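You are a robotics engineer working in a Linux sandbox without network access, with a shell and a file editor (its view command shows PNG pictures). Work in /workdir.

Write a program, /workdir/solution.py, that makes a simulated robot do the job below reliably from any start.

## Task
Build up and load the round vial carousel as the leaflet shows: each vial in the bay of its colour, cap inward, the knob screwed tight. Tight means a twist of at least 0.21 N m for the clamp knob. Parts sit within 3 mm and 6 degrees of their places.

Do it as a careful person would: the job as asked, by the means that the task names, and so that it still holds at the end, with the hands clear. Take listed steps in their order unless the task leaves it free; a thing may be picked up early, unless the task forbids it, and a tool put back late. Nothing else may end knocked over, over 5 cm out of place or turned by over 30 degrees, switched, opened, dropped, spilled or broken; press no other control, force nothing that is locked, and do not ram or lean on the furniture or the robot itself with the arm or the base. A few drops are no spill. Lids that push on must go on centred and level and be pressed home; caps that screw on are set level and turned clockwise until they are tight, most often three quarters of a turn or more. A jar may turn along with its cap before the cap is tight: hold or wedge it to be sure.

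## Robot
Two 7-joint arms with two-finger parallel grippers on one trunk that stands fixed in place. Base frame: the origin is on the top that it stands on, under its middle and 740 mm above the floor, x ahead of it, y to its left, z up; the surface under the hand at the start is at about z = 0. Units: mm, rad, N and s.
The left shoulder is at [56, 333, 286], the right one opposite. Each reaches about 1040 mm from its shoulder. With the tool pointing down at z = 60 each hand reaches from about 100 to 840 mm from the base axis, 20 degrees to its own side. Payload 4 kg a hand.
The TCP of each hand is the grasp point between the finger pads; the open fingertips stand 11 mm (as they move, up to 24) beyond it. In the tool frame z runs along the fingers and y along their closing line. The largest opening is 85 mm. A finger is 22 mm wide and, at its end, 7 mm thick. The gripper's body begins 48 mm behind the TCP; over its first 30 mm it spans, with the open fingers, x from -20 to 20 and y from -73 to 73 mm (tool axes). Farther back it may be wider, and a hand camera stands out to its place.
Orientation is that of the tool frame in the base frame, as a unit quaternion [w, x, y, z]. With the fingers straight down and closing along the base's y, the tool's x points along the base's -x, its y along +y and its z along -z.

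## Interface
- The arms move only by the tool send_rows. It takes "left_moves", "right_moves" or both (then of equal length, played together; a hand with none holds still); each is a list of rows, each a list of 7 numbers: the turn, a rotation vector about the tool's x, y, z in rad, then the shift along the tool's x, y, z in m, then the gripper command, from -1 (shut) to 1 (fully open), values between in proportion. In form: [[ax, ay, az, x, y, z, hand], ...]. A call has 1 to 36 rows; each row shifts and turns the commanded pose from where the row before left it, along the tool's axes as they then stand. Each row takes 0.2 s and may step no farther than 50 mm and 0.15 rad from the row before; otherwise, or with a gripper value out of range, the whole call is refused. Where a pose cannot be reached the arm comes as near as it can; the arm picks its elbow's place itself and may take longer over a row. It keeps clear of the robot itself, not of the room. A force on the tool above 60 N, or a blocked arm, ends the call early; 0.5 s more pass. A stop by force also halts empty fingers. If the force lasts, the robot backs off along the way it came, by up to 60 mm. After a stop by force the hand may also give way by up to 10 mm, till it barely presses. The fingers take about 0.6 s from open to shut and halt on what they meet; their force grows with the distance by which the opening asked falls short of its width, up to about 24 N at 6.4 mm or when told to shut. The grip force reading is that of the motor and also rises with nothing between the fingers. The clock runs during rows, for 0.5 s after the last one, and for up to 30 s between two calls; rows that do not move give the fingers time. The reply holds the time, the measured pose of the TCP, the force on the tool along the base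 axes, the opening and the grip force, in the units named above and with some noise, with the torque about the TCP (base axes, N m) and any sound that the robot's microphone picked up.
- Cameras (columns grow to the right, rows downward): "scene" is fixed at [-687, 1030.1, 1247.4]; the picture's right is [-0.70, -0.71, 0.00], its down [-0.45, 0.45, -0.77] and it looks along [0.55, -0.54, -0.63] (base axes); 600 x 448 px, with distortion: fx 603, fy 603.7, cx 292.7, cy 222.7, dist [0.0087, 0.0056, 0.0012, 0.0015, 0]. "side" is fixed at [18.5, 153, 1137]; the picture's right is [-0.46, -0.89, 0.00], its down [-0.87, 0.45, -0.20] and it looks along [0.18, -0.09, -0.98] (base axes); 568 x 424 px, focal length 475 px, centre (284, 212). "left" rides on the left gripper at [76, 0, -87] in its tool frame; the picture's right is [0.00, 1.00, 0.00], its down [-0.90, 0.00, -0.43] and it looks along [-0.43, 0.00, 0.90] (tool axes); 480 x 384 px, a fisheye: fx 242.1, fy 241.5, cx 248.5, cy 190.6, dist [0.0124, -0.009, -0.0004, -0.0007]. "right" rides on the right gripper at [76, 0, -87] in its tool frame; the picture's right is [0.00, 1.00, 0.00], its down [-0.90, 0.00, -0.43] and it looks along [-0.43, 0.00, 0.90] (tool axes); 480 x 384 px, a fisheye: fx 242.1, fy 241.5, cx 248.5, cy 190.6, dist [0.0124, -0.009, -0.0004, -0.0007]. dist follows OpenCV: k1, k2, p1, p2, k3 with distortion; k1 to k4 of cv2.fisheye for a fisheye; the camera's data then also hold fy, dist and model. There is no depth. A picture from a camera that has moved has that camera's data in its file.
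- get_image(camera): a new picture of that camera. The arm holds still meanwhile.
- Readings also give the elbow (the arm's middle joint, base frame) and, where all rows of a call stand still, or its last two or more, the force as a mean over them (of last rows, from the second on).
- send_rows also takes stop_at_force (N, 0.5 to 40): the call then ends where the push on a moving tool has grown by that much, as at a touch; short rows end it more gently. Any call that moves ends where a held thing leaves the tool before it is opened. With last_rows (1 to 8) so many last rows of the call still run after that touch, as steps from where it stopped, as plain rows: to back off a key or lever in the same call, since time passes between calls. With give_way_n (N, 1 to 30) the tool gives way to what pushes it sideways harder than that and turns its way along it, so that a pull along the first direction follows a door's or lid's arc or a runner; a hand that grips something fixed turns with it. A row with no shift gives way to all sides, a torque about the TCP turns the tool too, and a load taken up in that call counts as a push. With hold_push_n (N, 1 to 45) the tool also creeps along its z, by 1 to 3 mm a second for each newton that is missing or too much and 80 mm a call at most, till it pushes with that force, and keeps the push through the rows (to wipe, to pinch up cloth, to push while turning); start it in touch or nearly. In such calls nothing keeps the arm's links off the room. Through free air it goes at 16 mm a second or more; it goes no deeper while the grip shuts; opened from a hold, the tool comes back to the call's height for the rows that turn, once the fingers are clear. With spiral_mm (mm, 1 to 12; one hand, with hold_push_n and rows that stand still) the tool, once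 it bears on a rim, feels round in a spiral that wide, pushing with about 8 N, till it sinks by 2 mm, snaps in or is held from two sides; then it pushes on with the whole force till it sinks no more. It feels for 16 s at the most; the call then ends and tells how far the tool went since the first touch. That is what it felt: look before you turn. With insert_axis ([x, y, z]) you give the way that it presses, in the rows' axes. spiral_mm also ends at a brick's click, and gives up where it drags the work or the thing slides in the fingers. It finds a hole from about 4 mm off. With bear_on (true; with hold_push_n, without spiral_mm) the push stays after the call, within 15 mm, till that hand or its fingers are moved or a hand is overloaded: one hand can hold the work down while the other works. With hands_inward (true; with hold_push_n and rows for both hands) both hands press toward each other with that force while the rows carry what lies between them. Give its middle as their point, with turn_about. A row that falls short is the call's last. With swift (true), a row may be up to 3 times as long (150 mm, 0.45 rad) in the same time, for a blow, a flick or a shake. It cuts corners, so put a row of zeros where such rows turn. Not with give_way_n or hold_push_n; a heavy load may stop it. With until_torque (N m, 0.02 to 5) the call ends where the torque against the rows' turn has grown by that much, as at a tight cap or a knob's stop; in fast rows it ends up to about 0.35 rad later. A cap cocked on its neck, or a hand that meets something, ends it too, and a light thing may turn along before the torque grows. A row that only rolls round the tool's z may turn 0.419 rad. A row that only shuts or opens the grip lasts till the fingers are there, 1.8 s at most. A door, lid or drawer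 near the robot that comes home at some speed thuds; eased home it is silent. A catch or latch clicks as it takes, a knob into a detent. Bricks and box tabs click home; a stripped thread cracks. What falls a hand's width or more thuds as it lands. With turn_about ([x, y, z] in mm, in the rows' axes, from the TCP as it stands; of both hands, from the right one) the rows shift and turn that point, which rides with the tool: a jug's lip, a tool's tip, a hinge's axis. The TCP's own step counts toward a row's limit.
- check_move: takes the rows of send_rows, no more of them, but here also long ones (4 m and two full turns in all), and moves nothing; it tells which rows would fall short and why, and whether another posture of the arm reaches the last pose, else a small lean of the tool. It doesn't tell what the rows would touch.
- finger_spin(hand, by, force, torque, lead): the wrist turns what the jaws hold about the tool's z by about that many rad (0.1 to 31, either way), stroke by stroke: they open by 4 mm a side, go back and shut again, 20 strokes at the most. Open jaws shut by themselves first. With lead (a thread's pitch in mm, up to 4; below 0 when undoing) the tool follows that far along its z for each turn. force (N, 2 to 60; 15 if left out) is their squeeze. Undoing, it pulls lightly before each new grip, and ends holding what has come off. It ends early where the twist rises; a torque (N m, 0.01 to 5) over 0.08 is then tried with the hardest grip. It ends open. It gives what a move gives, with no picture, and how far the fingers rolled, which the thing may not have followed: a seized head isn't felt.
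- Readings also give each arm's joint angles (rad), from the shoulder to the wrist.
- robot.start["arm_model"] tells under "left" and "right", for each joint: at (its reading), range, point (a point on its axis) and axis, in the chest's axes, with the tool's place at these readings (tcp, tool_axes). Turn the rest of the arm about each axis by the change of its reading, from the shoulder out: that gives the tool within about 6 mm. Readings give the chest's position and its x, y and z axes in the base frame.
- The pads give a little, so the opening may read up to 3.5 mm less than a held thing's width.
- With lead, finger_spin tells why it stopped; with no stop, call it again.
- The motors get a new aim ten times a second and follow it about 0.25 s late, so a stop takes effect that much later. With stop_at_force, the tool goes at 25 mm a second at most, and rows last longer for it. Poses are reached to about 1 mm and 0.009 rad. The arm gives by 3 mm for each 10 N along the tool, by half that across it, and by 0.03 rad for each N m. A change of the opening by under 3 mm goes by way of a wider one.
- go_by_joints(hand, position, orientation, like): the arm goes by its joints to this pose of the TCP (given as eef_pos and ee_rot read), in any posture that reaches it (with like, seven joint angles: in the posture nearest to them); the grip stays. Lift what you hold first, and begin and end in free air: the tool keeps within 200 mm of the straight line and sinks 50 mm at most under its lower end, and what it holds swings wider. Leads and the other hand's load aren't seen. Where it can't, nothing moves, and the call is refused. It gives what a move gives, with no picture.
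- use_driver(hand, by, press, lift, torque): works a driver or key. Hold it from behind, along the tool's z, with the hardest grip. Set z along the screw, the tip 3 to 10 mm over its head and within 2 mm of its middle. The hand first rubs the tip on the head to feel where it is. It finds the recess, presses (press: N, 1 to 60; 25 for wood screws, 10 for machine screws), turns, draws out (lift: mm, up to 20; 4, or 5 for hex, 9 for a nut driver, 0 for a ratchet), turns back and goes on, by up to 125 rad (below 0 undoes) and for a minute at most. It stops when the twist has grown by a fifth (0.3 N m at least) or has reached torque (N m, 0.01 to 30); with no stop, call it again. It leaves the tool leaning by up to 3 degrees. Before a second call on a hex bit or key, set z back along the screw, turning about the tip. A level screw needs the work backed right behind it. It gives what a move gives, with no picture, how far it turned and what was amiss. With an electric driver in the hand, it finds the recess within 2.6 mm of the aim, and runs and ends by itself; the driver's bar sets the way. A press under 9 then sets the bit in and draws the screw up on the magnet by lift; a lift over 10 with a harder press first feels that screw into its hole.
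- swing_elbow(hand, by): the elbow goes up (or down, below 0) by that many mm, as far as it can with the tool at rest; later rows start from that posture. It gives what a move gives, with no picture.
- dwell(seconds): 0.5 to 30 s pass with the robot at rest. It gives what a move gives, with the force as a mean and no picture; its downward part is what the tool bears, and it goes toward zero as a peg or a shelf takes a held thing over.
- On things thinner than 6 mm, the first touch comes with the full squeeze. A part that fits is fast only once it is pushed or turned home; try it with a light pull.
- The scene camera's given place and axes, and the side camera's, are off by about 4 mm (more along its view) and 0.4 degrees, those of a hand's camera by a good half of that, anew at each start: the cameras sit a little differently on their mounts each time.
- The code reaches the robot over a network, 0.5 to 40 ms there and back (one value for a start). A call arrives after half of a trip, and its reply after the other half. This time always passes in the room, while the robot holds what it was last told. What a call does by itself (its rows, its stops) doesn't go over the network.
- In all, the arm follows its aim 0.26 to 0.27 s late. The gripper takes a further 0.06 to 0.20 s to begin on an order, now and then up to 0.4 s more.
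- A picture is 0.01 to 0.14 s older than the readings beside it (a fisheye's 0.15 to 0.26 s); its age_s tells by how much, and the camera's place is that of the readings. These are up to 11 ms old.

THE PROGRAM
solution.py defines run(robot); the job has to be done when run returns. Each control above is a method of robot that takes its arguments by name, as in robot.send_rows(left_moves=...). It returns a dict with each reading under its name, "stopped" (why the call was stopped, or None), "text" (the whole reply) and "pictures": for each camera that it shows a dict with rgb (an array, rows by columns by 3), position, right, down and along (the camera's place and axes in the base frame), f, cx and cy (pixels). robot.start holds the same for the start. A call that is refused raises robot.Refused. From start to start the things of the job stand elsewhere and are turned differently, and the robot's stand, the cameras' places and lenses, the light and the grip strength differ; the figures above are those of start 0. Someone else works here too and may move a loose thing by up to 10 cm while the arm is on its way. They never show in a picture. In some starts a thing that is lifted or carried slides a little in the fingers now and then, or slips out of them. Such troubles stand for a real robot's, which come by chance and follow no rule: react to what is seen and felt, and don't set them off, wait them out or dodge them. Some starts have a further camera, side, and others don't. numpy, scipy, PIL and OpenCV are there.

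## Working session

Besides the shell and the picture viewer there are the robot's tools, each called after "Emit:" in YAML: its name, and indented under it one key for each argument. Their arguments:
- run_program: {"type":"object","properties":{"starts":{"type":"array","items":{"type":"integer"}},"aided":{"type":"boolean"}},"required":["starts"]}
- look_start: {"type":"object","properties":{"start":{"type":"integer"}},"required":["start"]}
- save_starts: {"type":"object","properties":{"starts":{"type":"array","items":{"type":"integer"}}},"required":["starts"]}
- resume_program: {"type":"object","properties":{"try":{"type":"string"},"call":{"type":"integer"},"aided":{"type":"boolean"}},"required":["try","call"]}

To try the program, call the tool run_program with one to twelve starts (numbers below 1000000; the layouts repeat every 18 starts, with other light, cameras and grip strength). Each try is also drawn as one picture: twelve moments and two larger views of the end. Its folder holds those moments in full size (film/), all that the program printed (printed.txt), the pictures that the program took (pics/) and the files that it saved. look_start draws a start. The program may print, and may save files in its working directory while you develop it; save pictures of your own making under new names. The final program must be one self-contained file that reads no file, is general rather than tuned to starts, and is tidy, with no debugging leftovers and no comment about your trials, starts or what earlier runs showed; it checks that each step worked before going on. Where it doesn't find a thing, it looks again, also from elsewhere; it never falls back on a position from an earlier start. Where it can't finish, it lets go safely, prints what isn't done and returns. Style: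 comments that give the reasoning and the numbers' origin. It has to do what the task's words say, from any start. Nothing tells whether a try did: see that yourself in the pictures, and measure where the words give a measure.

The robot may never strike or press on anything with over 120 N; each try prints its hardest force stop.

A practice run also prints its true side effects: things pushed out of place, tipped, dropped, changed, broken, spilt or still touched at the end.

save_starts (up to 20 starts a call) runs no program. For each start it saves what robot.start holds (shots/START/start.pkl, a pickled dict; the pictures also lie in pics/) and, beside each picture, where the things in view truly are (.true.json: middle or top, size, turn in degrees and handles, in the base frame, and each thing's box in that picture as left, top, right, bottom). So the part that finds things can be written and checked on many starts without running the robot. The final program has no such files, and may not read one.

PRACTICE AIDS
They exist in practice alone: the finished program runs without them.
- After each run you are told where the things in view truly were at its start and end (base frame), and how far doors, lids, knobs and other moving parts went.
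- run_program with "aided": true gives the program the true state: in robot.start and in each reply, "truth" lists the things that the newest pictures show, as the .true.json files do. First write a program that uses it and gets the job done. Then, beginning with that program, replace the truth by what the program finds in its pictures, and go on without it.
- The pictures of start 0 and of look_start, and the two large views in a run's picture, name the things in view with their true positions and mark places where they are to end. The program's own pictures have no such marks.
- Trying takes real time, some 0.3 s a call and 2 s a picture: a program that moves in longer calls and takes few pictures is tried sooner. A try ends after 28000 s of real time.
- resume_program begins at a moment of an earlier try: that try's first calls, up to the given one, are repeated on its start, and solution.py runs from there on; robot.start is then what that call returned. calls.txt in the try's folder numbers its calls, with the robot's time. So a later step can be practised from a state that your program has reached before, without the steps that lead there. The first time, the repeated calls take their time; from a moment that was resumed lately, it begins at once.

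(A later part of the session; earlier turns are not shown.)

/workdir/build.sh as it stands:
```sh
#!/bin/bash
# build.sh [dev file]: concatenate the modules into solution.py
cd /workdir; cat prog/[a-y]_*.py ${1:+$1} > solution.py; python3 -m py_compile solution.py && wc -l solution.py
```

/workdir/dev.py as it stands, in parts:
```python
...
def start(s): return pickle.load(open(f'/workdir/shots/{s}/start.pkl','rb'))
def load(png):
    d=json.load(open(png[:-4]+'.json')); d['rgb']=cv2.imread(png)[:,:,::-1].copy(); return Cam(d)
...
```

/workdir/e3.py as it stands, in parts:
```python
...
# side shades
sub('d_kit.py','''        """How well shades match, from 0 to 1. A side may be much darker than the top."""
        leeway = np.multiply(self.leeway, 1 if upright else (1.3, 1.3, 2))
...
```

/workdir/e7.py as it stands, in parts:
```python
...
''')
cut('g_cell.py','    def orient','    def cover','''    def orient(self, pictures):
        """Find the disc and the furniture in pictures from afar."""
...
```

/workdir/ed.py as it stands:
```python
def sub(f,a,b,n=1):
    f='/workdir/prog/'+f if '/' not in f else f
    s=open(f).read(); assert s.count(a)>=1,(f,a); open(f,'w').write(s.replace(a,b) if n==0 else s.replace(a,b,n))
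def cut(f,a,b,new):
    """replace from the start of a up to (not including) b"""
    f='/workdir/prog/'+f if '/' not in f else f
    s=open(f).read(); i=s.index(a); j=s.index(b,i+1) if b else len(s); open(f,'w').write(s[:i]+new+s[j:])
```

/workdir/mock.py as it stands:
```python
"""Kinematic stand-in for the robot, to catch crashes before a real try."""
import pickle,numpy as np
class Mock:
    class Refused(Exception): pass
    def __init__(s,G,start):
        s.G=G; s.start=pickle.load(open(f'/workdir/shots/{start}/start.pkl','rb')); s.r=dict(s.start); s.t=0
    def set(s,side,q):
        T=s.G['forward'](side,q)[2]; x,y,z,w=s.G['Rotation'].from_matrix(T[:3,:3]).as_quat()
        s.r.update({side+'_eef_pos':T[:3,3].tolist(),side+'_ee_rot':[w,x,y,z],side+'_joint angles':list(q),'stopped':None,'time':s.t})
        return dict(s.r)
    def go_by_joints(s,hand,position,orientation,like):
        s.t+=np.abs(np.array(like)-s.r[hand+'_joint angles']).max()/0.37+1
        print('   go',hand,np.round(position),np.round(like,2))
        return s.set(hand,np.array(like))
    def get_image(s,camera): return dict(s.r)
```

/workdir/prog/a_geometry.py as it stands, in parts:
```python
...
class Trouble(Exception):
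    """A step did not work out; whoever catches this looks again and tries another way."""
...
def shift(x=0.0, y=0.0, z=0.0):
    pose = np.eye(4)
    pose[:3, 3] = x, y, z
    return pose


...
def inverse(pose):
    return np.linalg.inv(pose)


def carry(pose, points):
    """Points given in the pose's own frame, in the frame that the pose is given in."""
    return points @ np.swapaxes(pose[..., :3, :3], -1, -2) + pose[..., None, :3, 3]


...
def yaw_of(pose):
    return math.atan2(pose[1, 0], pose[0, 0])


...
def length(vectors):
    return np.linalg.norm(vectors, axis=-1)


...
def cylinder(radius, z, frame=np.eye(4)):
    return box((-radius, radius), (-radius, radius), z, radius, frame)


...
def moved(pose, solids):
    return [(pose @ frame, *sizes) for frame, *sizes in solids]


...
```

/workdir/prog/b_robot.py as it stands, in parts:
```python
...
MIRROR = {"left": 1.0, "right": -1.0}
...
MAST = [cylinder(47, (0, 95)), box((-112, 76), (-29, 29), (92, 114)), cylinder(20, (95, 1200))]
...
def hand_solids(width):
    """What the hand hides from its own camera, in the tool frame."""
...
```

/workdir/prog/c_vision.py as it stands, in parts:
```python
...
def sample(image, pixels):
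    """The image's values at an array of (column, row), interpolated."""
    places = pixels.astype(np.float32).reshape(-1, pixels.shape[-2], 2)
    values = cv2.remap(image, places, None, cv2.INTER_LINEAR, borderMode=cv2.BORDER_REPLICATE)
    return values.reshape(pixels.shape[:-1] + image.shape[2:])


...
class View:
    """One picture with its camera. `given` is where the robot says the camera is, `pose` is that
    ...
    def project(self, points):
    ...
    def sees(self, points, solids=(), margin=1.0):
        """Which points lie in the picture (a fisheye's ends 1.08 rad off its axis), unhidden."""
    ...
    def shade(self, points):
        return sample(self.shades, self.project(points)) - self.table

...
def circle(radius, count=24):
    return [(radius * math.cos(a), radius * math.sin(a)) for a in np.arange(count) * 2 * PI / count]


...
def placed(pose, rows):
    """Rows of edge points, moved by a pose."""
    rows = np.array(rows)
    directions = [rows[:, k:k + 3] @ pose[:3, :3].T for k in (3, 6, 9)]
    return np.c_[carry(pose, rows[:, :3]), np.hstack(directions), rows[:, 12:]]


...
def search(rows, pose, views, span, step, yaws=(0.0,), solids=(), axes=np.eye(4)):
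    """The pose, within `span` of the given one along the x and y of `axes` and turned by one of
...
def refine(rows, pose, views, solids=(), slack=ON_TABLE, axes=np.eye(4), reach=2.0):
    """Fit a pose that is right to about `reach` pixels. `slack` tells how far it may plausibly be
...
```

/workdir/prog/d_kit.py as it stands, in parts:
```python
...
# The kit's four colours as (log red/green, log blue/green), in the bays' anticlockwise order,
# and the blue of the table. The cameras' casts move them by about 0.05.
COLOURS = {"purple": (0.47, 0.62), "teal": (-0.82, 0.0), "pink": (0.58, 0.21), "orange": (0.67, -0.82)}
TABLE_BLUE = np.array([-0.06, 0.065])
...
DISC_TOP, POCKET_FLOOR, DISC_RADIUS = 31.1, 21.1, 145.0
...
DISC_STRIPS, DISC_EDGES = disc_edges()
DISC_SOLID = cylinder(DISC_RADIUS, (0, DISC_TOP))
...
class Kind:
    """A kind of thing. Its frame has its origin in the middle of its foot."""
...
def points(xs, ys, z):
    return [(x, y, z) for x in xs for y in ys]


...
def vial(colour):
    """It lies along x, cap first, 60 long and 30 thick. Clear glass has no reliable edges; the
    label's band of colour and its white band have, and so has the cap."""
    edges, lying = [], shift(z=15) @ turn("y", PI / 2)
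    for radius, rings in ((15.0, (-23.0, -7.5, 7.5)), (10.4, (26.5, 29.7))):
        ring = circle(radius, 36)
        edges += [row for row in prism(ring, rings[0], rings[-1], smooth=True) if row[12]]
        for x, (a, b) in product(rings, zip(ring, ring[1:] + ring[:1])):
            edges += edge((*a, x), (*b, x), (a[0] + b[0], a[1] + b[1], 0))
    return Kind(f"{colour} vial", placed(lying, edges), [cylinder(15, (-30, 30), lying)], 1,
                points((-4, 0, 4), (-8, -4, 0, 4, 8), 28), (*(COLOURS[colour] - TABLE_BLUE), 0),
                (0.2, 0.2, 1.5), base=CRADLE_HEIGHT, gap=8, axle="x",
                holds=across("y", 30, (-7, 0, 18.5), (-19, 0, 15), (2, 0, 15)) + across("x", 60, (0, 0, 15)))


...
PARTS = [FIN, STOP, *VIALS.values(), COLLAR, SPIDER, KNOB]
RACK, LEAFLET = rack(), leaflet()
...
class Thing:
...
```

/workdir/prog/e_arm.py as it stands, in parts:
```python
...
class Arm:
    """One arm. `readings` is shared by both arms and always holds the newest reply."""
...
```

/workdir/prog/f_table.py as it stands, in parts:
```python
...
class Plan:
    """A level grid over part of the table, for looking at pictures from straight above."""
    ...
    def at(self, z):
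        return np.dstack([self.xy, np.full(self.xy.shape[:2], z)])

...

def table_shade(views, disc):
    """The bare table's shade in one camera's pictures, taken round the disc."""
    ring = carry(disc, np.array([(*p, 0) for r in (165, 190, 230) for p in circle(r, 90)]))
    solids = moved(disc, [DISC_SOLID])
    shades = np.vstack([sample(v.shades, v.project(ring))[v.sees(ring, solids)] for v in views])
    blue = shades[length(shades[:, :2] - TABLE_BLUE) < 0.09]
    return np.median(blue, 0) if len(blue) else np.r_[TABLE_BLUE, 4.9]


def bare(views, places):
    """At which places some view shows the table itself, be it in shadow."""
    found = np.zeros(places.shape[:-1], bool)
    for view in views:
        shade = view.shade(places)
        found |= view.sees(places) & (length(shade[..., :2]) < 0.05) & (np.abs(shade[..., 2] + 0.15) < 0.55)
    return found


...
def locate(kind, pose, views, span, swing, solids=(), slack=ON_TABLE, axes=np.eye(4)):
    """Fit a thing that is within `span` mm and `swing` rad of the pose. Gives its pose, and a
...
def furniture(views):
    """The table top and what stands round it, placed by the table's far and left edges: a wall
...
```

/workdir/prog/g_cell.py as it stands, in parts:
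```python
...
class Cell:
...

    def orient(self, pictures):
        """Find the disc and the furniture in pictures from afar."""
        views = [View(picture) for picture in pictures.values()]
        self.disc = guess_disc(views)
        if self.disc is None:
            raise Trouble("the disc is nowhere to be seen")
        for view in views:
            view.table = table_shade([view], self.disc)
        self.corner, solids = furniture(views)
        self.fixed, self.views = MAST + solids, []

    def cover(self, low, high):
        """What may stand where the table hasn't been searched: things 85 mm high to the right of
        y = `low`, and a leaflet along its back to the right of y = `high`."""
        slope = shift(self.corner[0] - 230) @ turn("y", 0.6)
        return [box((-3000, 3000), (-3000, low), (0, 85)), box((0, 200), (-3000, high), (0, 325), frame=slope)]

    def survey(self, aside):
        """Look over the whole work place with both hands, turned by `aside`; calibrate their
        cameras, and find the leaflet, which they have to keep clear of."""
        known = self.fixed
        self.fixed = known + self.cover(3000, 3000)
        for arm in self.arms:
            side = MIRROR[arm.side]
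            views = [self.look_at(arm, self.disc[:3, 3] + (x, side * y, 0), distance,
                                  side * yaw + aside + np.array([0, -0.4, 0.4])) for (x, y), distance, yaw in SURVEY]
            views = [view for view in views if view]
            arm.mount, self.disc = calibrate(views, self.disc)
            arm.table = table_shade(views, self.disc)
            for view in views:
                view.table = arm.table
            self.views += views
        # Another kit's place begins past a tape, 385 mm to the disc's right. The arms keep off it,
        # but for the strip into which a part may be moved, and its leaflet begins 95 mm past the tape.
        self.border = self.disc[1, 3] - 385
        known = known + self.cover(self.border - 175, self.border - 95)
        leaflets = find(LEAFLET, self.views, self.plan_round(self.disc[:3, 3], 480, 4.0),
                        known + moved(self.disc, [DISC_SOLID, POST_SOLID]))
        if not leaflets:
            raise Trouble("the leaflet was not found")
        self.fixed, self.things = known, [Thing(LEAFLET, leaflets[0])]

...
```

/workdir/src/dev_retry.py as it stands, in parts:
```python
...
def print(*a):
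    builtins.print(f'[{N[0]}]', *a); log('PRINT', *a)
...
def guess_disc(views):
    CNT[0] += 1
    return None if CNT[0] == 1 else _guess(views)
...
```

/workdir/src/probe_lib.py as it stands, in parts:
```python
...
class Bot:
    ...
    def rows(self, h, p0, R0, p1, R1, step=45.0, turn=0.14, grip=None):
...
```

```bash
cd /workdir && export OMP_NUM_THREADS=1 OPENBLAS_NUM_THREADS=1; cat runs/022_start8/log.txt | cut -c1-220; ls shots | wc -l; cat > t38.py <<'E'
from lab import *
for s in sorted(int(x) for x in os.listdir('shots')):
    st=pickle.load(open(f'shots/{s}/start.pkl','rb')); V=[View(p) for p in st['pictures'].values()]
    d=guess_disc(V); out=[]
    for c in (d,shift(350)):
        for v in V: v.table=np.zeros(3)
        for v in V: v.table=table_shade([v],c)
        out.append(tuple(float(x) for x in furniture(V)[0]))
    print(s,out,'' if out[0]==out[1] else 'DIFF', np.round(d[:2,3]))
E
python3 t38.py | awk '{printf "%s | ", $0} NR%2==0 {print ""}'
```

```text
PRINT Trouble: the disc is nowhere to be seen
   #1 t3 go_by_joints {} p[ 421.3 -382.8  280.3] F[-0.6 -0.6  0.6] T[ 4.  0. -2.] w85.2 g0.1
   #2 t6 go_by_joints {} p[ 207.6 -584.7  257.9] F[ 0.1 -0.1 -0.1] T[-3. -2.  1.] w85.2 g0.0
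   #3 t8 go_by_joints {} p[487.6 443.8 292.7] F[ 2.6 -3.4  0.7] T[ 28.  12. -10.] w85.0 g0.0 | the left forearm leant on something, up to 41 N | stops so far: 1 | stopped (left hand): the arm was blocked (hand on somethi
PRINT Trouble: the left arm did not arrive: stopped (left hand): the arm was blocked (hand on something outside); the commanded pose is now the measured one
PRINT Not done: fin at the purple bay, fin at the purple bay, fin at the orange bay, fin at the orange bay, fin at the teal bay, fin at the teal bay, fin at the pink bay, fin at the pink bay, end stop at the purple bay, 
18
0 [(745.0, 425.0), (745.0, 425.0)]  [351.  62.] | 1 [(745.0, 415.0), (745.0, 415.0)]  [351.  62.] | 
2 [(735.0, 530.0), (735.0, 530.0)]  [354. 161.] | 3 [(735.0, 465.0), (735.0, 465.0)]  [351. 110.] | 
4 [(735.0, 430.0), (735.0, 430.0)]  [348.  65.] | 5 [(730.0, 430.0), (730.0, 430.0)]  [354.  65.] | 
6 [(735.0, 425.0), (735.0, 425.0)]  [351.  62.] | 7 [(740.0, 520.0), (740.0, 520.0)]  [351. 164.] | 
8 [(730.0, 440.0), (730.0, 440.0)]  [354.  65.] | 9 [(740.0, 435.0), (740.0, 435.0)]  [351.  59.] | 
10 [(740.0, 525.0), (785.0, 575.0)] DIFF [354. 161.] | 11 [(740.0, 620.0), (740.0, 615.0)] DIFF [351. 257.] | 
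12 [(740.0, 825.0), (740.0, 825.0)]  [351. 464.] | 13 [(745.0, 430.0), (745.0, 430.0)]  [354.  62.] | 
14 [(735.0, 430.0), (735.0, 430.0)]  [351.  62.] | 15 [(730.0, 520.0), (730.0, 520.0)]  [351. 164.] | 
16 [(740.0, 425.0), (740.0, 425.0)]  [351.  65.] | 17 [(735.0, 430.0), (735.0, 430.0)]  [354.  65.] | 
```

```bash
cd /workdir && export OMP_NUM_THREADS=1 OPENBLAS_NUM_THREADS=1; cat > t39.py <<'E'
from lab import *
s=int(sys.argv[1]); st=pickle.load(open(f'shots/{s}/start.pkl','rb')); P=st['pictures']; V=[View(p) for p in P.values()]
d=guess_disc(V); plan=Plan((-100,1100),(-700,1200),5.0); rows=[]
for c in (d,shift(350)):
    for v in V: v.table=table_shade([v],c)
    print([ (n,np.round(v.table,3).tolist()) for n,v in zip(P,V)])
    rows.append(np.hstack([np.pad(np.where(bare([v],plan.at(0))[...,None],255,sample(v.image,v.project(plan.at(0)))*v.sees(plan.at(0))[...,None]*0.7)[::-1,::-1],((2,2),(2,2),(0,0))) for v in V]))
cv2.imwrite('tmp/a.png',np.vstack(rows)[...,::-1])
E
python3 t39.py 10
```

```text
[('scene', [-0.12300000339746475, 0.0949999988079071, 4.808000087738037]), ('right', [-0.1120000034570694, 0.08799999952316284, 4.9120001792907715]), ('left', [-0.11400000005960464, 0.08399999886751175, 4.9679999351501465]), ('side', [-0.11999999731779099, 0.10400000214576721, 4.761000156402588])]
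[('scene', [-0.12399999797344208, 0.09099999815225601, 4.734000205993652]), ('right', [-0.12099999934434891, 0.09200000017881393, 4.877999782562256]), ('left', [-0.11699999868869781, 0.0860000029206276, 4.88100004196167]), ('side', [-0.0020000000949949026, 0.020999999716877937, 5.252999782562256])][ WARN:0@0.963] global loadsave.cpp:1063 imwrite_ Unsupported depth image for selected encoder is fallbacked to CV_8U.
```

View /workdir/tmp/a.png

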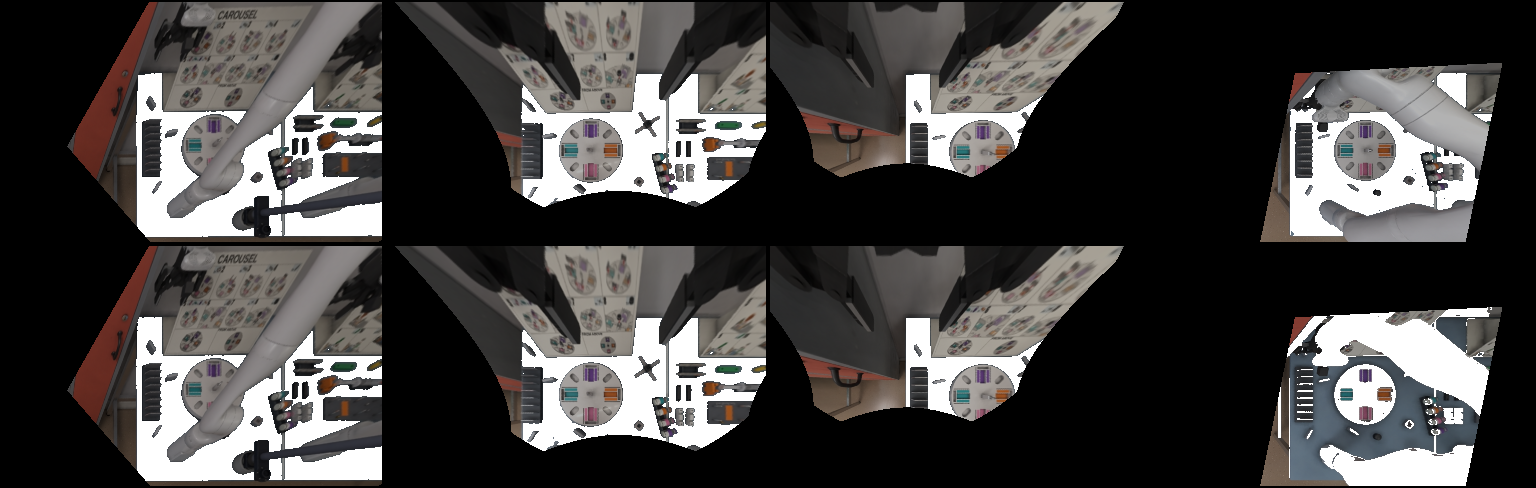

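Emit:
save_starts:
  starts: [1000,1001,1002,1003,1004,1005,1006,1007,1008,1009,1010,1011,1012,1013,1014,1015,1016,1017,1018,1019]

```text
shots/1000: start.pkl, pics/000_scene.true.json, pics/000_right.true.json, pics/000_left.true.json, pics/000_side.true.json
shots/1001: start.pkl, pics/000_scene.true.json, pics/000_right.true.json, pics/000_left.true.json, pics/000_side.true.json
shots/1002: start.pkl, pics/000_scene.true.json, pics/000_right.true.json, pics/000_left.true.json, pics/000_side.true.json
shots/1003: start.pkl, pics/000_scene.true.json, pics/000_right.true.json, pics/000_left.true.json, pics/000_side.true.json
shots/1004: start.pkl, pics/000_scene.true.json, pics/000_right.true.json, pics/000_left.true.json, pics/000_side.true.json
shots/1005: start.pkl, pics/000_scene.true.json, pics/000_right.true.json, pics/000_left.true.json, pics/000_side.true.json
shots/1006: start.pkl, pics/000_scene.true.json, pics/000_right.true.json, pics/000_left.true.json, pics/000_side.true.json
shots/1007: start.pkl, pics/000_scene.true.json, pics/000_right.true.json, pics/000_left.true.json, pics/000_side.true.json
shots/1008: start.pkl, pics/000_scene.true.json, pics/000_right.true.json, pics/000_left.true.json, pics/000_side.true.json
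shots/1009: start.pkl, pics/000_scene.true.json, pics/000_right.true.json, pics/000_left.true.json, pics/000_side.true.json
shots/1010: start.pkl, pics/000_scene.true.json, pics/000_right.true.json, pics/000_left.true.json, pics/000_side.true.json
shots/1011: start.pkl, pics/000_scene.true.json, pics/000_right.true.json, pics/000_left.true.json, pics/000_side.true.json
shots/1012: start.pkl, pics/000_scene.true.json, pics/000_right.true.json, pics/000_left.true.json, pics/000_side.true.json
shots/1013: start.pkl, pics/000_scene.true.json, pics/000_right.true.json, pics/000_left.true.json, pics/000_side.true.json
shots/1014: start.pkl, pics/000_scene.true.json, pics/000_right.true.json, pics/000_left.true.json, pics/000_side.true.json
shots/1015: start.pkl, pics/000_scene.true.json, pics/000_right.true.json, pics/000_left.true.json, pics/000_side.true.json
shots/1016: start.pkl, pics/000_scene.true.json, pics/000_right.true.json, pics/000_left.true.json, pics/000_side.true.json
shots/1017: start.pkl, pics/000_scene.true.json, pics/000_right.true.json, pics/000_left.true.json, pics/000_side.true.json
shots/1018: start.pkl, pics/000_scene.true.json, pics/000_right.true.json, pics/000_left.true.json, pics/000_side.true.json
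shots/1019: start.pkl, pics/000_scene.true.json, pics/000_right.true.json, pics/000_left.true.json, pics/000_side.true.json
```

Emit:
save_starts:
  starts: [1020,1021,1022,1023,1024,1025,1026,1027,1028,1029,1030,1031,1032,1033,1034,1035,1036,1037,1038,1039]

```text
shots/1020: start.pkl, pics/000_scene.true.json, pics/000_right.true.json, pics/000_left.true.json, pics/000_side.true.json
shots/1021: start.pkl, pics/000_scene.true.json, pics/000_right.true.json, pics/000_left.true.json, pics/000_side.true.json
shots/1022: start.pkl, pics/000_scene.true.json, pics/000_right.true.json, pics/000_left.true.json, pics/000_side.true.json
shots/1023: start.pkl, pics/000_scene.true.json, pics/000_right.true.json, pics/000_left.true.json, pics/000_side.true.json
shots/1024: start.pkl, pics/000_scene.true.json, pics/000_right.true.json, pics/000_left.true.json, pics/000_side.true.json
shots/1025: start.pkl, pics/000_scene.true.json, pics/000_right.true.json, pics/000_left.true.json, pics/000_side.true.json
shots/1026: start.pkl, pics/000_scene.true.json, pics/000_right.true.json, pics/000_left.true.json, pics/000_side.true.json
shots/1027: start.pkl, pics/000_scene.true.json, pics/000_right.true.json, pics/000_left.true.json, pics/000_side.true.json
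shots/1028: start.pkl, pics/000_scene.true.json, pics/000_right.true.json, pics/000_left.true.json, pics/000_side.true.json
shots/1029: start.pkl, pics/000_scene.true.json, pics/000_right.true.json, pics/000_left.true.json, pics/000_side.true.json
shots/1030: start.pkl, pics/000_scene.true.json, pics/000_right.true.json, pics/000_left.true.json, pics/000_side.true.json
shots/1031: start.pkl, pics/000_scene.true.json, pics/000_right.true.json, pics/000_left.true.json, pics/000_side.true.json
shots/1032: start.pkl, pics/000_scene.true.json, pics/000_right.true.json, pics/000_left.true.json, pics/000_side.true.json
shots/1033: start.pkl, pics/000_scene.true.json, pics/000_right.true.json, pics/000_left.true.json, pics/000_side.true.json
shots/1034: start.pkl, pics/000_scene.true.json, pics/000_right.true.json, pics/000_left.true.json, pics/000_side.true.json
shots/1035: start.pkl, pics/000_scene.true.json, pics/000_right.true.json, pics/000_left.true.json, pics/000_side.true.json
shots/1036: start.pkl, pics/000_scene.true.json, pics/000_right.true.json, pics/000_left.true.json, pics/000_side.true.json
shots/1037: start.pkl, pics/000_scene.true.json, pics/000_right.true.json, pics/000_left.true.json, pics/000_side.true.json
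shots/1038: start.pkl, pics/000_scene.true.json, pics/000_right.true.json, pics/000_left.true.json, pics/000_side.true.json
shots/1039: start.pkl, pics/000_scene.true.json, pics/000_right.true.json, pics/000_left.true.json, pics/000_side.true.json
```

Emit:
save_starts:
  starts: [1040,1041,1042,1043,1044,1045,1046,1047,1048,1049,1050,1051,1052,1053,1054,1055,1056,1057,1058,1059]

```text
shots/1040: start.pkl, pics/000_scene.true.json, pics/000_right.true.json, pics/000_left.true.json, pics/000_side.true.json
shots/1041: start.pkl, pics/000_scene.true.json, pics/000_right.true.json, pics/000_left.true.json, pics/000_side.true.json
shots/1042: start.pkl, pics/000_scene.true.json, pics/000_right.true.json, pics/000_left.true.json, pics/000_side.true.json
shots/1043: start.pkl, pics/000_scene.true.json, pics/000_right.true.json, pics/000_left.true.json, pics/000_side.true.json
shots/1044: start.pkl, pics/000_scene.true.json, pics/000_right.true.json, pics/000_left.true.json, pics/000_side.true.json
shots/1045: start.pkl, pics/000_scene.true.json, pics/000_right.true.json, pics/000_left.true.json, pics/000_side.true.json
shots/1046: start.pkl, pics/000_scene.true.json, pics/000_right.true.json, pics/000_left.true.json, pics/000_side.true.json
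shots/1047: start.pkl, pics/000_scene.true.json, pics/000_right.true.json, pics/000_left.true.json, pics/000_side.true.json
shots/1048: start.pkl, pics/000_scene.true.json, pics/000_right.true.json, pics/000_left.true.json, pics/000_side.true.json
shots/1049: start.pkl, pics/000_scene.true.json, pics/000_right.true.json, pics/000_left.true.json, pics/000_side.true.json
shots/1050: start.pkl, pics/000_scene.true.json, pics/000_right.true.json, pics/000_left.true.json, pics/000_side.true.json
shots/1051: start.pkl, pics/000_scene.true.json, pics/000_right.true.json, pics/000_left.true.json, pics/000_side.true.json
shots/1052: start.pkl, pics/000_scene.true.json, pics/000_right.true.json, pics/000_left.true.json, pics/000_side.true.json
shots/1053: start.pkl, pics/000_scene.true.json, pics/000_right.true.json, pics/000_left.true.json, pics/000_side.true.json
shots/1054: start.pkl, pics/000_scene.true.json, pics/000_right.true.json, pics/000_left.true.json, pics/000_side.true.json
shots/1055: start.pkl, pics/000_scene.true.json, pics/000_right.true.json, pics/000_left.true.json, pics/000_side.true.json
shots/1056: start.pkl, pics/000_scene.true.json, pics/000_right.true.json, pics/000_left.true.json, pics/000_side.true.json
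shots/1057: start.pkl, pics/000_scene.true.json, pics/000_right.true.json, pics/000_left.true.json, pics/000_side.true.json
shots/1058: start.pkl, pics/000_scene.true.json, pics/000_right.true.json, pics/000_left.true.json, pics/000_side.true.json
shots/1059: start.pkl, pics/000_scene.true.json, pics/000_right.true.json, pics/000_left.true.json, pics/000_side.true.json
```

```bash
cd /workdir && export OMP_NUM_THREADS=1 OPENBLAS_NUM_THREADS=1; cat > t38.py <<'E'
from lab import *
from multiprocessing import Pool
def new_shade(views, disc):
    ring = carry(disc, np.array([(*p, 0) for r in (165, 190, 230) for p in circle(r, 90)]))
    solids = moved(disc, [DISC_SOLID])
    shades = np.vstack([sample(v.shades, v.project(ring))[v.sees(ring, solids)] for v in views])
    blue = shades[length(shades[:, :2] - TABLE_BLUE) < 0.09]
    if not len(blue): return np.r_[TABLE_BLUE, 4.9]
    b=blue[:,1]-blue[:,0]
    return np.median(blue[b>np.percentile(b,90)-0.07],0)
def one(s):
    st=pickle.load(open(f'shots/{s}/start.pkl','rb')); V=[View(p) for p in st['pictures'].values()]
    d=guess_disc(V); out=[]
    if d is None: return f'{s} NO DISC'
    T=[]
    for f,c in ((table_shade,d),(new_shade,d),(new_shade,shift(350))):
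        for v in V: v.table=f([v],c)
        T.append([v.table for v in V])
        k=furniture(V)[0]; out.append((int(k[0]),int(k[1]-d[1,3])))
    T=np.array(T[1])[:,:2]
    return f"{s} {len(V)} {np.round(d[:2,3])} {np.degrees(yaw_of(d)):.0f} {out} off{length(T-TABLE_BLUE).max():.2f}"
for r in Pool(2).imap(one,sorted(int(x) for x in os.listdir('shots'))): print(r.replace('(','').replace('),',' |').replace(')','').replace(',',''))
E
python3 t38.py | paste - - 
```

```text
0 4 [351.  62.] 0 [745 363 | 745 363 | 745 363] off0.04	1 4 [351.  62.] 0 [745 353 | 745 353 | 745 353] off0.05
2 4 [354. 161.] 0 [735 369 | 735 369 | 735 369] off0.06	3 4 [351. 110.] 0 [735 355 | 735 355 | 735 355] off0.05
4 4 [348.  65.] 0 [735 365 | 735 365 | 735 365] off0.06	5 4 [354.  65.] 0 [730 365 | 730 365 | 730 365] off0.06
6 4 [351.  62.] 0 [735 363 | 735 363 | 735 363] off0.06	7 4 [351. 164.] 0 [740 356 | 740 356 | 740 356] off0.05
8 4 [354.  65.] 0 [730 375 | 730 370 | 730 370] off0.07	9 4 [351.  59.] 0 [740 376 | 740 376 | 740 376] off0.07
10 4 [354. 161.] 0 [740 364 | 740 364 | 740 364] off0.08	11 4 [351. 257.] 0 [740 363 | 740 358 | 740 358] off0.06
12 4 [351. 464.] 0 [740 361 | 740 361 | 740 361] off0.08	13 4 [354.  62.] 0 [745 368 | 745 368 | 745 368] off0.08
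14 4 [351.  62.] 0 [735 368 | 735 368 | 735 368] off0.02	15 4 [351. 164.] 0 [730 356 | 730 356 | 730 356] off0.07
16 4 [351.  65.] 0 [740 360 | 740 360 | 740 360] off0.04	17 4 [354.  65.] 0 [735 365 | 735 365 | 735 365] off0.05
1000 4 [354. 161.] 0 [730 354 | 730 354 | 730 354] off0.07	1001 4 [354. 263.] 0 [735 362 | 735 362 | 735 362] off0.08
1002 4 [354. 464.] 0 [1095 731 | 740 716 | 740 726] off0.08	1003 4 [351.  62.] 0 [1095 608 | 740 363 | 740 363] off0.08
1004 4 [351.  59.] 0 [740 361 | 740 361 | 740 361] off0.05	1005 4 [351. 164.] 0 [735 356 | 735 356 | 735 356] off0.06
1006 4 [351.  62.] 0 [730 363 | 730 363 | 730 363] off0.07	1007 4 [348.  65.] 0 [740 370 | 740 370 | 740 370] off0.06
1008 4 [348.  62.] 0 [740 358 | 740 358 | 740 358] off0.06	1009 4 [354.  62.] 0 [735 368 | 735 363 | 735 368] off0.04
1010 4 [354. 164.] 0 [735 356 | 735 356 | 735 356] off0.03	1011 4 [354. 116.] 0 [735 359 | 735 359 | 735 359] off0.04
1012 4 [351.  59.] 0 [735 361 | 735 361 | 735 361] off0.04	1013 4 [351.  59.] 0 [1095 696 | 740 366 | 740 366] off0.07
1014 4 [351.  59.] 0 [735 356 | 735 356 | 735 356] off0.04	1015 4 [351. 164.] 0 [735 356 | 735 356 | 735 356] off0.07
1016 4 [351.  62.] 0 [740 358 | 740 358 | 740 358] off0.08	1017 4 [351.  65.] 0 [730 375 | 730 375 | 730 375] off0.06
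1018 4 [351. 158.] 0 [740 362 | 740 362 | 740 362] off0.04	1019 4 [354. 260.] 0 [745 365 | 745 365 | 745 365] off0.04
1020 4 [357. 455.] 0 [730 380 | 730 380 | 730 380] off0.08	1021 4 [351.  62.] 0 [730 378 | 730 378 | 730 378] off0.05
1022 4 [351.  62.] 0 [740 358 | 740 368 | 740 368] off0.08	1023 4 [354. 161.] 0 [735 359 | 735 359 | 735 359] off0.06
1024 4 [348.  65.] 0 [735 355 | 735 355 | 735 355] off0.04	1025 4 [351.  62.] 0 [735 383 | 735 383 | 735 383] off0.06
1026 4 [351.  65.] 0 [735 365 | 735 365 | 735 365] off0.05	1027 4 [351.  62.] 0 [735 358 | 735 358 | 735 358] off0.03
1028 4 [348. 164.] 0 [740 371 | 740 371 | 740 366] off0.05	1029 4 [351. 113.] 0 [735 367 | 735 367 | 730 367] off0.08
1030 4 [351.  62.] 0 [730 363 | 730 363 | 730 363] off0.04	1031 4 [351.  65.] 0 [740 360 | 735 360 | 740 360] off0.06
1032 4 [354.  59.] 0 [740 361 | 740 361 | 740 361] off0.08	1033 4 [351. 164.] 0 [735 366 | 735 366 | 735 366] off0.06
1034 4 [354.  65.] 0 [745 365 | 745 365 | 745 365] off0.03	1035 4 [348.  62.] 0 [735 383 | 735 378 | 735 378] off0.06
1036 4 [354. 167.] 0 [745 363 | 745 363 | 745 358] off0.05	1037 4 [348. 260.] 0 [735 370 | 735 370 | 735 370] off0.06
1038 4 [348. 464.] 0 [735 361 | 735 361 | 730 361] off0.06	1039 4 [354.  62.] 0 [745 373 | 745 373 | 745 373] off0.07
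1040 4 [345.  65.] 0 [735 375 | 730 375 | 730 375] off0.07	1041 4 [351. 164.] 0 [740 361 | 740 361 | 740 361] off0.05
1042 4 [351.  62.] 0 [740 368 | 740 368 | 740 368] off0.05	1043 4 [351.  65.] 0 [740 365 | 740 365 | 740 365] off0.04
1044 4 [351.  65.] 0 [735 350 | 735 350 | 735 350] off0.07	1045 4 [354.  62.] 0 [735 353 | 735 353 | 735 353] off0.03
1046 4 [351. 161.] 0 [730 359 | 730 359 | 730 359] off0.04	1047 4 [351. 116.] 0 [740 359 | 740 359 | 740 359] off0.06
1048 4 [351.  62.] 0 [740 368 | 740 368 | 735 368] off0.03	1049 4 [348.  62.] 0 [730 363 | 730 363 | 730 363] off0.06
1050 4 [354.  62.] 0 [740 353 | 740 353 | 740 353] off0.07	1051 4 [348. 167.] 0 [730 368 | 730 368 | 730 368] off0.06
1052 4 [351.  62.] 0 [735 358 | 735 358 | 735 358] off0.05	1053 4 [351.  62.] 0 [730 353 | 730 358 | 730 358] off0.07
1054 4 [354. 164.] 0 [745 366 | 745 361 | 740 361] off0.08	1055 4 [348. 260.] 0 [730 355 | 730 355 | 730 355] off0.06
1056 4 [354. 458.] 0 [740 367 | 740 367 | 740 367] off0.08	1057 4 [354.  65.] 0 [745 355 | 745 355 | 745 355] off0.08
1058 4 [351.  62.] 0 [735 368 | 735 368 | 735 368] off0.07	1059 4 [354. 161.] 0 [735 364 | 735 364 | 735 364] off0.06
```

```bash
cd /workdir && export OMP_NUM_THREADS=1 OPENBLAS_NUM_THREADS=1; cat > t40.py <<'E'
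from lab import *
from multiprocessing import Pool
def one(s):
    st=pickle.load(open(f'shots/{s}/start.pkl','rb')); P=st['pictures']; V=[View(p) for p in P.values()]
    d=guess_disc(V); out={}
    for n,v in zip(P,V):
        ring=carry(d,np.array([(*p,0) for r in (165,190,230) for p in circle(r,90)]))
        sh=sample(v.shades,v.project(ring))[v.sees(ring,moved(d,[DISC_SOLID]))]
        if len(sh)<20: continue
        sh=sh[length(sh[:,:2]-TABLE_BLUE)<0.2]; b=sh[:,1]-sh[:,0]
        if len(sh)<20: continue
        t=np.median(sh[b>np.percentile(b,90)-0.07],0)
        top=carry(d,np.array([(*p,DISC_TOP) for r in (35,45) for p in circle(r,40)])); top=top[v.sees(top)]
        g=np.median(sample(v.shades,v.project(top)),0)-t if len(top)>20 else np.full(3,np.nan)
        out[n]=np.r_[t,g,np.std(sh[b>np.percentile(b,90)-0.07][:,0])]
    return s,out
R=Pool(2).map(one,sorted(int(x) for x in os.listdir('shots')))
np.set_printoptions(precision=3,suppress=True)
for n in ('scene','side','left','right'):
    A=np.array([o[n] for s,o in R if n in o]); print(n,len(A)); print(np.nanpercentile(A,[0,5,50,95,100],axis=0))
print(dict(R)[1002])
E
python3 t40.py; sed -i 's/for c in (d,shift(350))/for c in (d,)/' t39.py; python3 t39.py 1002 2>/dev/null
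```

```text
scene 78
[[-0.161  0.028  4.426  0.101 -0.13   0.354  0.009]
 [-0.139  0.037  4.493  0.121 -0.125  0.369  0.009]
 [-0.076  0.077  4.656  0.154 -0.117  0.465  0.011]
 [-0.04   0.119  4.807  0.164 -0.086  0.57   0.013]
 [-0.013  0.144  4.887  0.172 -0.079  0.704  0.015]]
side 78
[[-0.17  -0.001  4.35   0.064 -0.125 -0.875  0.008]
 [-0.126  0.033  4.501  0.1   -0.124  0.359  0.01 ]
 [-0.076  0.073  4.643  0.156 -0.118  0.467  0.011]
 [-0.027  0.114  4.834  0.165 -0.078  0.656  0.014]
 [ 0.01   0.138  4.894  0.186 -0.065  0.805  0.016]]
left 78
[[-0.15  -0.05   4.518  0.136 -0.134 -0.771  0.007]
 [-0.123  0.02   4.644  0.143 -0.123  0.356  0.008]
 [-0.085  0.077  4.799  0.154 -0.118  0.448  0.012]
 [-0.033  0.128  4.986  0.164 -0.112  0.508  0.014]
 [-0.009  0.137  5.048  0.211 -0.109  0.569  0.014]]
right 78
[[-0.147 -0.     4.59   0.059 -0.123  0.392  0.009]
 [-0.124  0.027  4.63   0.135 -0.119  0.423  0.01 ]
 [-0.073  0.068  4.782  0.148 -0.112  0.475  0.012]
 [-0.027  0.116  4.991  0.154 -0.105  0.591  0.015]
 [ 0.081  0.147  5.042  0.159 -0.095  0.637  0.017]]
{'scene': array([-0.151,  0.144,  4.661,  0.16 , -0.125,  0.482,  0.009], dtype=float32), 'right': array([-0.124,  0.113,  4.935,  0.143, -0.11 ,  0.483,  0.017], dtype=float32), 'left': array([-0.15 ,  0.137,  4.802,  0.184, -0.122, -0.771,  0.011], dtype=float32), 'side': array([-0.17 ,  0.138,  4.621,  0.16 , -0.121,  0.468,  0.013], dtype=float32)}
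[('scene', [-0.06300000101327896, 0.0989999994635582, 4.421999931335449]), ('right', [-0.11400000005960464, 0.1080000028014183, 4.941999912261963]), ('left', [-0.07800000160932541, 0.10599999874830246, 4.510000228881836]), ('side', [-0.03099999949336052, 0.019999999552965164, 4.656000137329102])]
```

View /workdir/tmp/a.png

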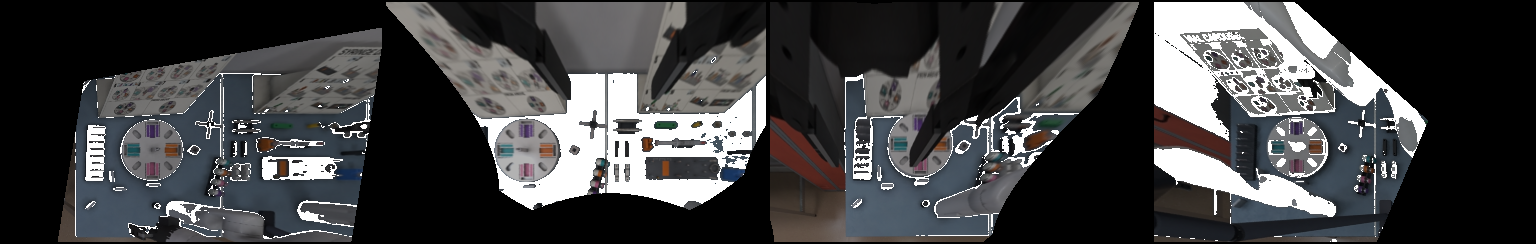

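```bash
cd /workdir && export OMP_NUM_THREADS=1 OPENBLAS_NUM_THREADS=1; cat > e8.py <<'E'
from ed import *
cut('f_table.py','def table_shade','def bare','''def table_shade(views, middle):
    """The bare table's shade in one camera's pictures, taken on a ring wider than the disc.
    A cast can make grey things, such as the arms, as blue as the table is in white light. But the
    table is always the bluer of the two, by 0.27, and at least a tenth of the ring shows it."""
    ring = carry(middle, np.array([(*p, 0) for r in (165, 190, 230) for p in circle(r, 90)]))
    solids = moved(middle, [DISC_SOLID])
    shades = np.vstack([sample(v.shades, v.project(ring))[v.sees(ring, solids)] for v in views])
    shades = shades[length(shades[:, :2] - TABLE_BLUE) < 0.2]
    if not len(shades):
        return np.r_[TABLE_BLUE, 4.8]
    blue = shades[:, 1] - shades[:, 0]
    return np.median(shades[blue > np.percentile(blue, 90) - 0.08], 0)


''')
sub('d_kit.py',"The cameras' casts move them by about 0.05.","The cameras' casts move them by up to 0.13.")
cut('g_cell.py','    def orient','    def cover','''    def orient(self, pictures):
        """Find the furniture and the disc in pictures from afar."""
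        views = [View(picture) for picture in pictures.values()]
        self.disc = guess_disc(views)
        for view in views:  # without the disc, the middle of the arms' reach will do
            view.table = table_shade([view], shift(350) if self.disc is None else self.disc)
        self.corner, solids = furniture(views)
        self.fixed, self.views = MAST + solids, []

''')
sub('g_cell.py','''        self.fixed = known + self.cover(3000, 3000)
''','''        self.fixed = known + self.cover(3000, 3000)
        if self.disc is None:
            raise Trouble("the disc is nowhere to be seen")
''')
E
python3 e8.py; ./build.sh src/dev_log.py; cat lab.py | head -40; cat > t41.py <<'E'
from lab import *
from multiprocessing import Pool
def one(s):
    st=pickle.load(open(f'shots/{s}/start.pkl','rb')); V=[View(p) for p in st['pictures'].values()]
    d=guess_disc(V); out=[]
    for c in (d,shift(350)):
        for v in V: v.table=table_shade([v],c)
        k=furniture(V)[0]; out+=[k[0],k[1]-d[1,3]]
        K=[furniture([v])[0] for v in V]
    return [s]+out
R=np.array(Pool(2).map(one,sorted(int(x) for x in os.listdir('shots'))))
print(np.percentile(R[:,1:],[0,5,50,95,100],axis=0)); print(R[(np.abs(R[:,1:]-(737,365,737,365))>22).any(1)])
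E
python3 t41.py
```

```text
2432 solution.py
import glob,pickle,time,json,os,sys
exec(''.join(open(f).read() for f in sorted(glob.glob('/workdir/prog/[a-y]_*.py'))))
np.set_printoptions(precision=2,suppress=True,linewidth=160)
STARTS=[0,1,2,3,4,5,7,8,10,11,12,13,14,15,17]
def save(name,rgb,z=1):
    rgb=np.clip(rgb,0,255).astype(np.uint8)
    if z!=1: rgb=cv2.resize(rgb,None,fx=z,fy=z,interpolation=cv2.INTER_CUBIC)
    cv2.imwrite('/workdir/tmp/'+name+'.png',np.ascontiguousarray(rgb[:,:,::-1]) if rgb.ndim==3 else rgb)
def up(a): return a[::-1,::-1]   # plan array -> picture with +x up and +y left
def mont(ims,nc=2):
    ims=list(ims); h=max(i.shape[0] for i in ims); w=max(i.shape[1] for i in ims)
    ims=[np.dstack([i]*3) if i.ndim==2 else i for i in ims]
    ims=[np.pad(i,((0,h-i.shape[0]+2),(0,w-i.shape[1]+2),(0,0))) for i in ims]
    while len(ims)%nc: ims.append(ims[0]*0)
    return np.vstack([np.hstack(ims[i:i+nc]) for i in range(0,len(ims),nc)])
def survey(s,cal=True):
    d=pickle.load(open(glob.glob(f'/workdir/runs/01[56]_start{s}/survey.pkl')[0],'rb'))
    V={side:[View(p,blocks=moved(t,hand_solids(w))) for p,t,w in [v for v in d[side] if v]] for side in MIRROR}
    cache=f'/workdir/tmp/cal{s}.pkl'
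    if cal:
        if not os.path.exists(cache):
            pickle.dump({side:calibrate(V[side],d['disc']) for side in MIRROR},open(cache,'wb'))
        C=pickle.load(open(cache,'rb'))
        for side in MIRROR:
            for v in V[side]: v.pose=v.given@C[side][0]
            t=table_shade(V[side],C[side][1])
            for v in V[side]: v.table=t
        return V,C['left'][1],d
    return V,d['disc'],d
def things(s):
    out={}
    for f in glob.glob(f'/workdir/shots/{s}/pics/*.true.json'):
        for t in json.load(open(f))['things']: out[(t['name'],tuple(t['centre']))]=t
    return list(out.values())
def pz(p): return np.r_[p[:3,3],np.degrees(yaw_of(p))]
def draw(view,items,z=2):
    im=cv2.resize(np.clip(view.image,0,255).astype(np.uint8),None,fx=z,fy=z,interpolation=cv2.INTER_CUBIC)
    for rows,pose,*solids in items:
        r=visible(rows,pose,view,*solids)
        for p in view.project(carry(pose,r[:,:3])): cv2.circle(im,tuple(np.round(((p+0.5)*z-0.5)*8).astype(int)),5,(255,255,0),-1,cv2.LINE_AA,3)
[[730.   350.   730.   350.  ]
 [730.   353.85 730.   353.85]
 [735.   363.   735.   362.5 ]
 [745.   376.3  745.   376.3 ]
 [745.   383.   745.   383.  ]]
[]
```

```bash
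cd /workdir && export OMP_NUM_THREADS=1 OPENBLAS_NUM_THREADS=1; cat > t42.py <<'E'
from lab import *
from multiprocessing import Pool
KINDS={k.name:k for k in PARTS+[RACK,LEAFLET]}
LAY={}
for f in sorted(glob.glob('runs/0[12][0-9]_start*/states.pkl')):
    ST=pickle.load(open(f,'rb')); s=int(f.split('start')[1].split('/')[0])%18
    if ST:
        st=ST[min(ST)]
        if len(st['things'])==21 and all(t[2] is None for t in st['things']): LAY[s]=st
def one(s):
    if s%18 not in LAY: return []
    L=LAY[s%18]; st=pickle.load(open(f'shots/{s}/start.pkl','rb')); out=[]
    T=[Thing(KINDS[n],p) for n,p,_,_ in L['things']]
    arms=[Arm(None,side,st) for side in MIRROR]
    for a,o in (arms,arms[::-1]):
        v=View(st['pictures'][a.side],blocks=moved(a.tool,hand_solids(85))+o.solids(o.joints)+MAST)
        v.table=table_shade([v],L['disc'])
        try:
            p,_=search(DISC_EDGES,L['disc'],[v],14,1.5,np.arange(-3,4)*0.012); p,share,c=refine(DISC_STRIPS,p,[v],slack=(3,3,3,0,0,0.1))
        except Exception as e: continue
        if share<0.6 or c<60: continue
        v.pose=L['disc']@inverse(p)@v.pose
        for t in T:
            k=t.kind; m=carry(t.pose,np.array(k.patch,float)); S=[x for u in T if u is not t and u.kind is not RACK for x in u.solids()]
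            if not v.sees(m,S,6).all() and k is not LEAFLET and k is not RACK or v.sees(m,S,3).mean()<0.6 or length(m.mean(0)-v.eye)>470: continue
            q,r=locate(k,t.pose,[v],5,0.06,S if k is not LEAFLET else [])
            m=carry(q,np.array(k.patch,float)); sh=v.shade(m)[v.sees(m,S)].mean(0)
            out.append((k.name,s,r,*((sh-k.shade)/k.leeway),length(m.mean(0)-v.eye)))
    return out
print(sorted(LAY))
R=sum(Pool(2).map(one,sorted(int(x) for x in os.listdir('shots'))),[])
pickle.dump(R,open('tmp/r42.pkl','wb'))
for n in KINDS:
    A=np.array([r[1:] for r in R if r[0]==n])
    if len(A):
        print(n,len(A),'rating',np.percentile(A[:,1],[0,5,50]),'dev',*[np.percentile(A[:,k],[0,5,50,95,100]) for k in (2,3,4)])
E
time python3 t42.py
```

```text
[0, 1, 2, 3, 4, 5, 6, 7, 8, 9, 10, 11, 12, 13, 14, 15, 16, 17]multiprocessing.pool.RemoteTraceback: 
"""
Traceback (most recent call last):
  File "/workdir/t42.py", line 13, in one
    T=[Thing(KINDS[n],p) for n,p,_,_ in L['things']]
                             ^^^^^^^
ValueError: not enough values to unpack (expected 4, got 3)
"""

The above exception was the direct cause of the following exception:

Traceback (most recent call last):
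  File "/workdir/t42.py", line 31, in <module>
    R=sum(Pool(2).map(one,sorted(int(x) for x in os.listdir('shots'))),[])
          ~~~~~~~~~~~^^^^^^^^^^^^^^^^^^^^^^^^^^^^^^^^^^^^^^^^^^^^^^^^^
ValueError: not enough values to unpack (expected 4, got 3)

real	0m12.353s
user	0m19.259s
sys	0m1.755s
```

```bash
cd /workdir && export OMP_NUM_THREADS=1 OPENBLAS_NUM_THREADS=1; sed -i 's/for n,p,_,_ in L/for n,p,*_ in L/' t42.py; time python3 t42.py
```

```text
[0, 1, 2, 3, 4, 5, 6, 7, 8, 9, 10, 11, 12, 13, 14, 15, 16, 17]
fin 403 rating [0.31 0.37 0.56] dev [-0.83 -0.62 -0.16  0.07  0.37] [-0.26 -0.05  0.28  0.54  0.8 ] [-0.95 -0.81  0.03  0.49  0.68]
end stop 169 rating [0.3  0.52 0.61] dev [-0.5  -0.25 -0.02  0.22  0.57] [-0.5  -0.28 -0.05  0.12  0.54] [-1.42 -0.02  0.43  0.71  0.83]
purple vial 40 rating [0.48 0.49 0.56] dev [-0.45 -0.43 -0.29 -0.04  0.01] [-0.7  -0.62 -0.39 -0.05 -0.  ] [-0.43 -0.41 -0.3  -0.22 -0.2 ]
teal vial 65 rating [0.41 0.5  0.57] dev [-0.23 -0.04  0.36  1.06  1.23] [-0.11 -0.09 -0.04 -0.    0.03] [-0.    0.02  0.08  0.12  0.17]
pink vial 59 rating [0.47 0.5  0.56] dev [-0.24 -0.17  0.04  0.22  0.25] [-0.17 -0.13  0.01  0.11  0.13] [-0.13 -0.11 -0.02  0.03  0.06]
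orange vial 66 rating [0.47 0.52 0.6 ] dev [-0.56 -0.47 -0.21 -0.05  0.01] [-0.1   0.05  0.49  1.03  1.23] [-0.16 -0.14 -0.06  0.01  0.06]
collar 21 rating [0.6  0.6  0.71] dev [-0.13 -0.07  0.42  0.65  0.68] [-0.38 -0.32 -0.2   0.43  0.47] [-0.32 -0.22  0.03  0.15  0.19]
spider 15 rating [0.68 0.68 0.73] dev [-0.08 -0.04  0.1   0.27  0.27] [-0.23 -0.15 -0.01  0.28  0.38] [-0.11 -0.09  0.    0.1   0.15]
knob 31 rating [0.57 0.64 0.76] dev [-0.08 -0.05  0.06  0.16  0.18] [-0.21 -0.13  0.04  0.2   0.28] [-0.38  0.09  0.29  0.43  0.46]
rack 47 rating [0.45 0.5  0.57] dev [0.09 0.14 0.29 0.41 0.44] [-0.1  -0.03  0.09  0.26  0.54] [-0.1  -0.01  0.15  0.41  0.78]
leaflet 36 rating [0.52 0.62 0.71] dev [0.11 0.32 0.43 0.54 0.57] [0.36 0.4  0.46 0.67 0.7 ] [-0.3  -0.28 -0.15  0.02  0.06]
real	0m39.166s
user	1m6.159s
sys	0m5.596s
```

```bash
cd /workdir && export OMP_NUM_THREADS=1 OPENBLAS_NUM_THREADS=1; cat > e9.py <<'E'
from ed import *
sub('d_kit.py','''    return Kind(f"{colour} vial", placed(lying, edges), [cylinder(15, (-30, 30), lying)], 1,
                points((-4, 0, 4), (-8, -4, 0, 4, 8), 28), (*(COLOURS[colour] - TABLE_BLUE), 0),
                (0.2, 0.2, 1.5), base''','''    tint = COLOURS[colour] - TABLE_BLUE
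    leeway = np.maximum(0.2, 0.35 * np.abs(tint))  # strong colours pale in dim light
    return Kind(f"{colour} vial", placed(lying, edges), [cylinder(15, (-30, 30), lying)], 1,
                points((-4, 0, 4), (-8, -4, 0, 4, 8), 28), (*tint, 0), (*leeway, 1.5),
                base''')
E
python3 e9.py; ./build.sh src/dev_log.py; cat > t43.py <<'E'
from lab import *
R=pickle.load(open('tmp/r42.pkl','rb')); rows=[]
med={n:np.median([r[2] for r in R if r[0]==n]) for n in set(r[0] for r in R)}
for s in range(1000,1060):
    st=pickle.load(open(f'shots/{s}/start.pkl','rb')); o=[s,s%18]
    rel=[r[2]-med[r[0]] for r in R if r[1]==s]; o.append(np.mean(rel) if rel else 0)
    T=[];G=[]
    for side in MIRROR:
        v=View(st['pictures'][side]); T.append(table_shade([v],shift(350,100))); g=st['pictures'][side]['rgb'][...,1].astype(np.float32)
        G.append(np.median(np.abs(g-cv2.blur(g,(3,3)))[100:300,140:340]))
    T=np.array(T); o+=[(T[:,1]-T[:,0]).min(),(T[:,1]-T[:,0]).max(),T[:,2].min(),T[:,2].max(),max(G),len(st['pictures'])]; rows.append(o)
A=np.array(rows)
for k,n,sg in ((2,'rating',1),(3,'warm',1),(4,'blue',-1),(5,'dark',1),(6,'bright',-1),(7,'grain',-1)):
    print(n,[(int(r[0]),int(r[1]),round(float(r[k]),2)) for r in A[np.argsort(sg*A[:,k])[:5]]])
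E
python3 t43.py
```

```text
2434 solution.py
rating [(1008, 0, -0.05), (1001, 11, -0.05), (1002, 12, -0.04), (1004, 14, -0.03), (1051, 7, -0.03)]
warm [(1058, 14, -0.08), (1053, 9, -0.01), (1051, 7, 0.03), (1025, 17, 0.03), (1041, 15, 0.05)]
blue [(1013, 5, 0.28), (1002, 12, 0.28), (1054, 10, 0.28), (1022, 14, 0.26), (1057, 13, 0.26)]
dark [(1042, 16, 4.49), (1050, 6, 4.51), (1048, 4, 4.55), (1055, 11, 4.57), (1004, 14, 4.58)]
bright [(1057, 13, 5.05), (1029, 3, 4.99), (1001, 11, 4.98), (1008, 0, 4.97), (1054, 10, 4.95)]
grain [(1024, 16, 1.11), (1039, 13, 1.11), (1057, 13, 1.11), (1029, 3, 1.11), (1013, 5, 1.0)]
```

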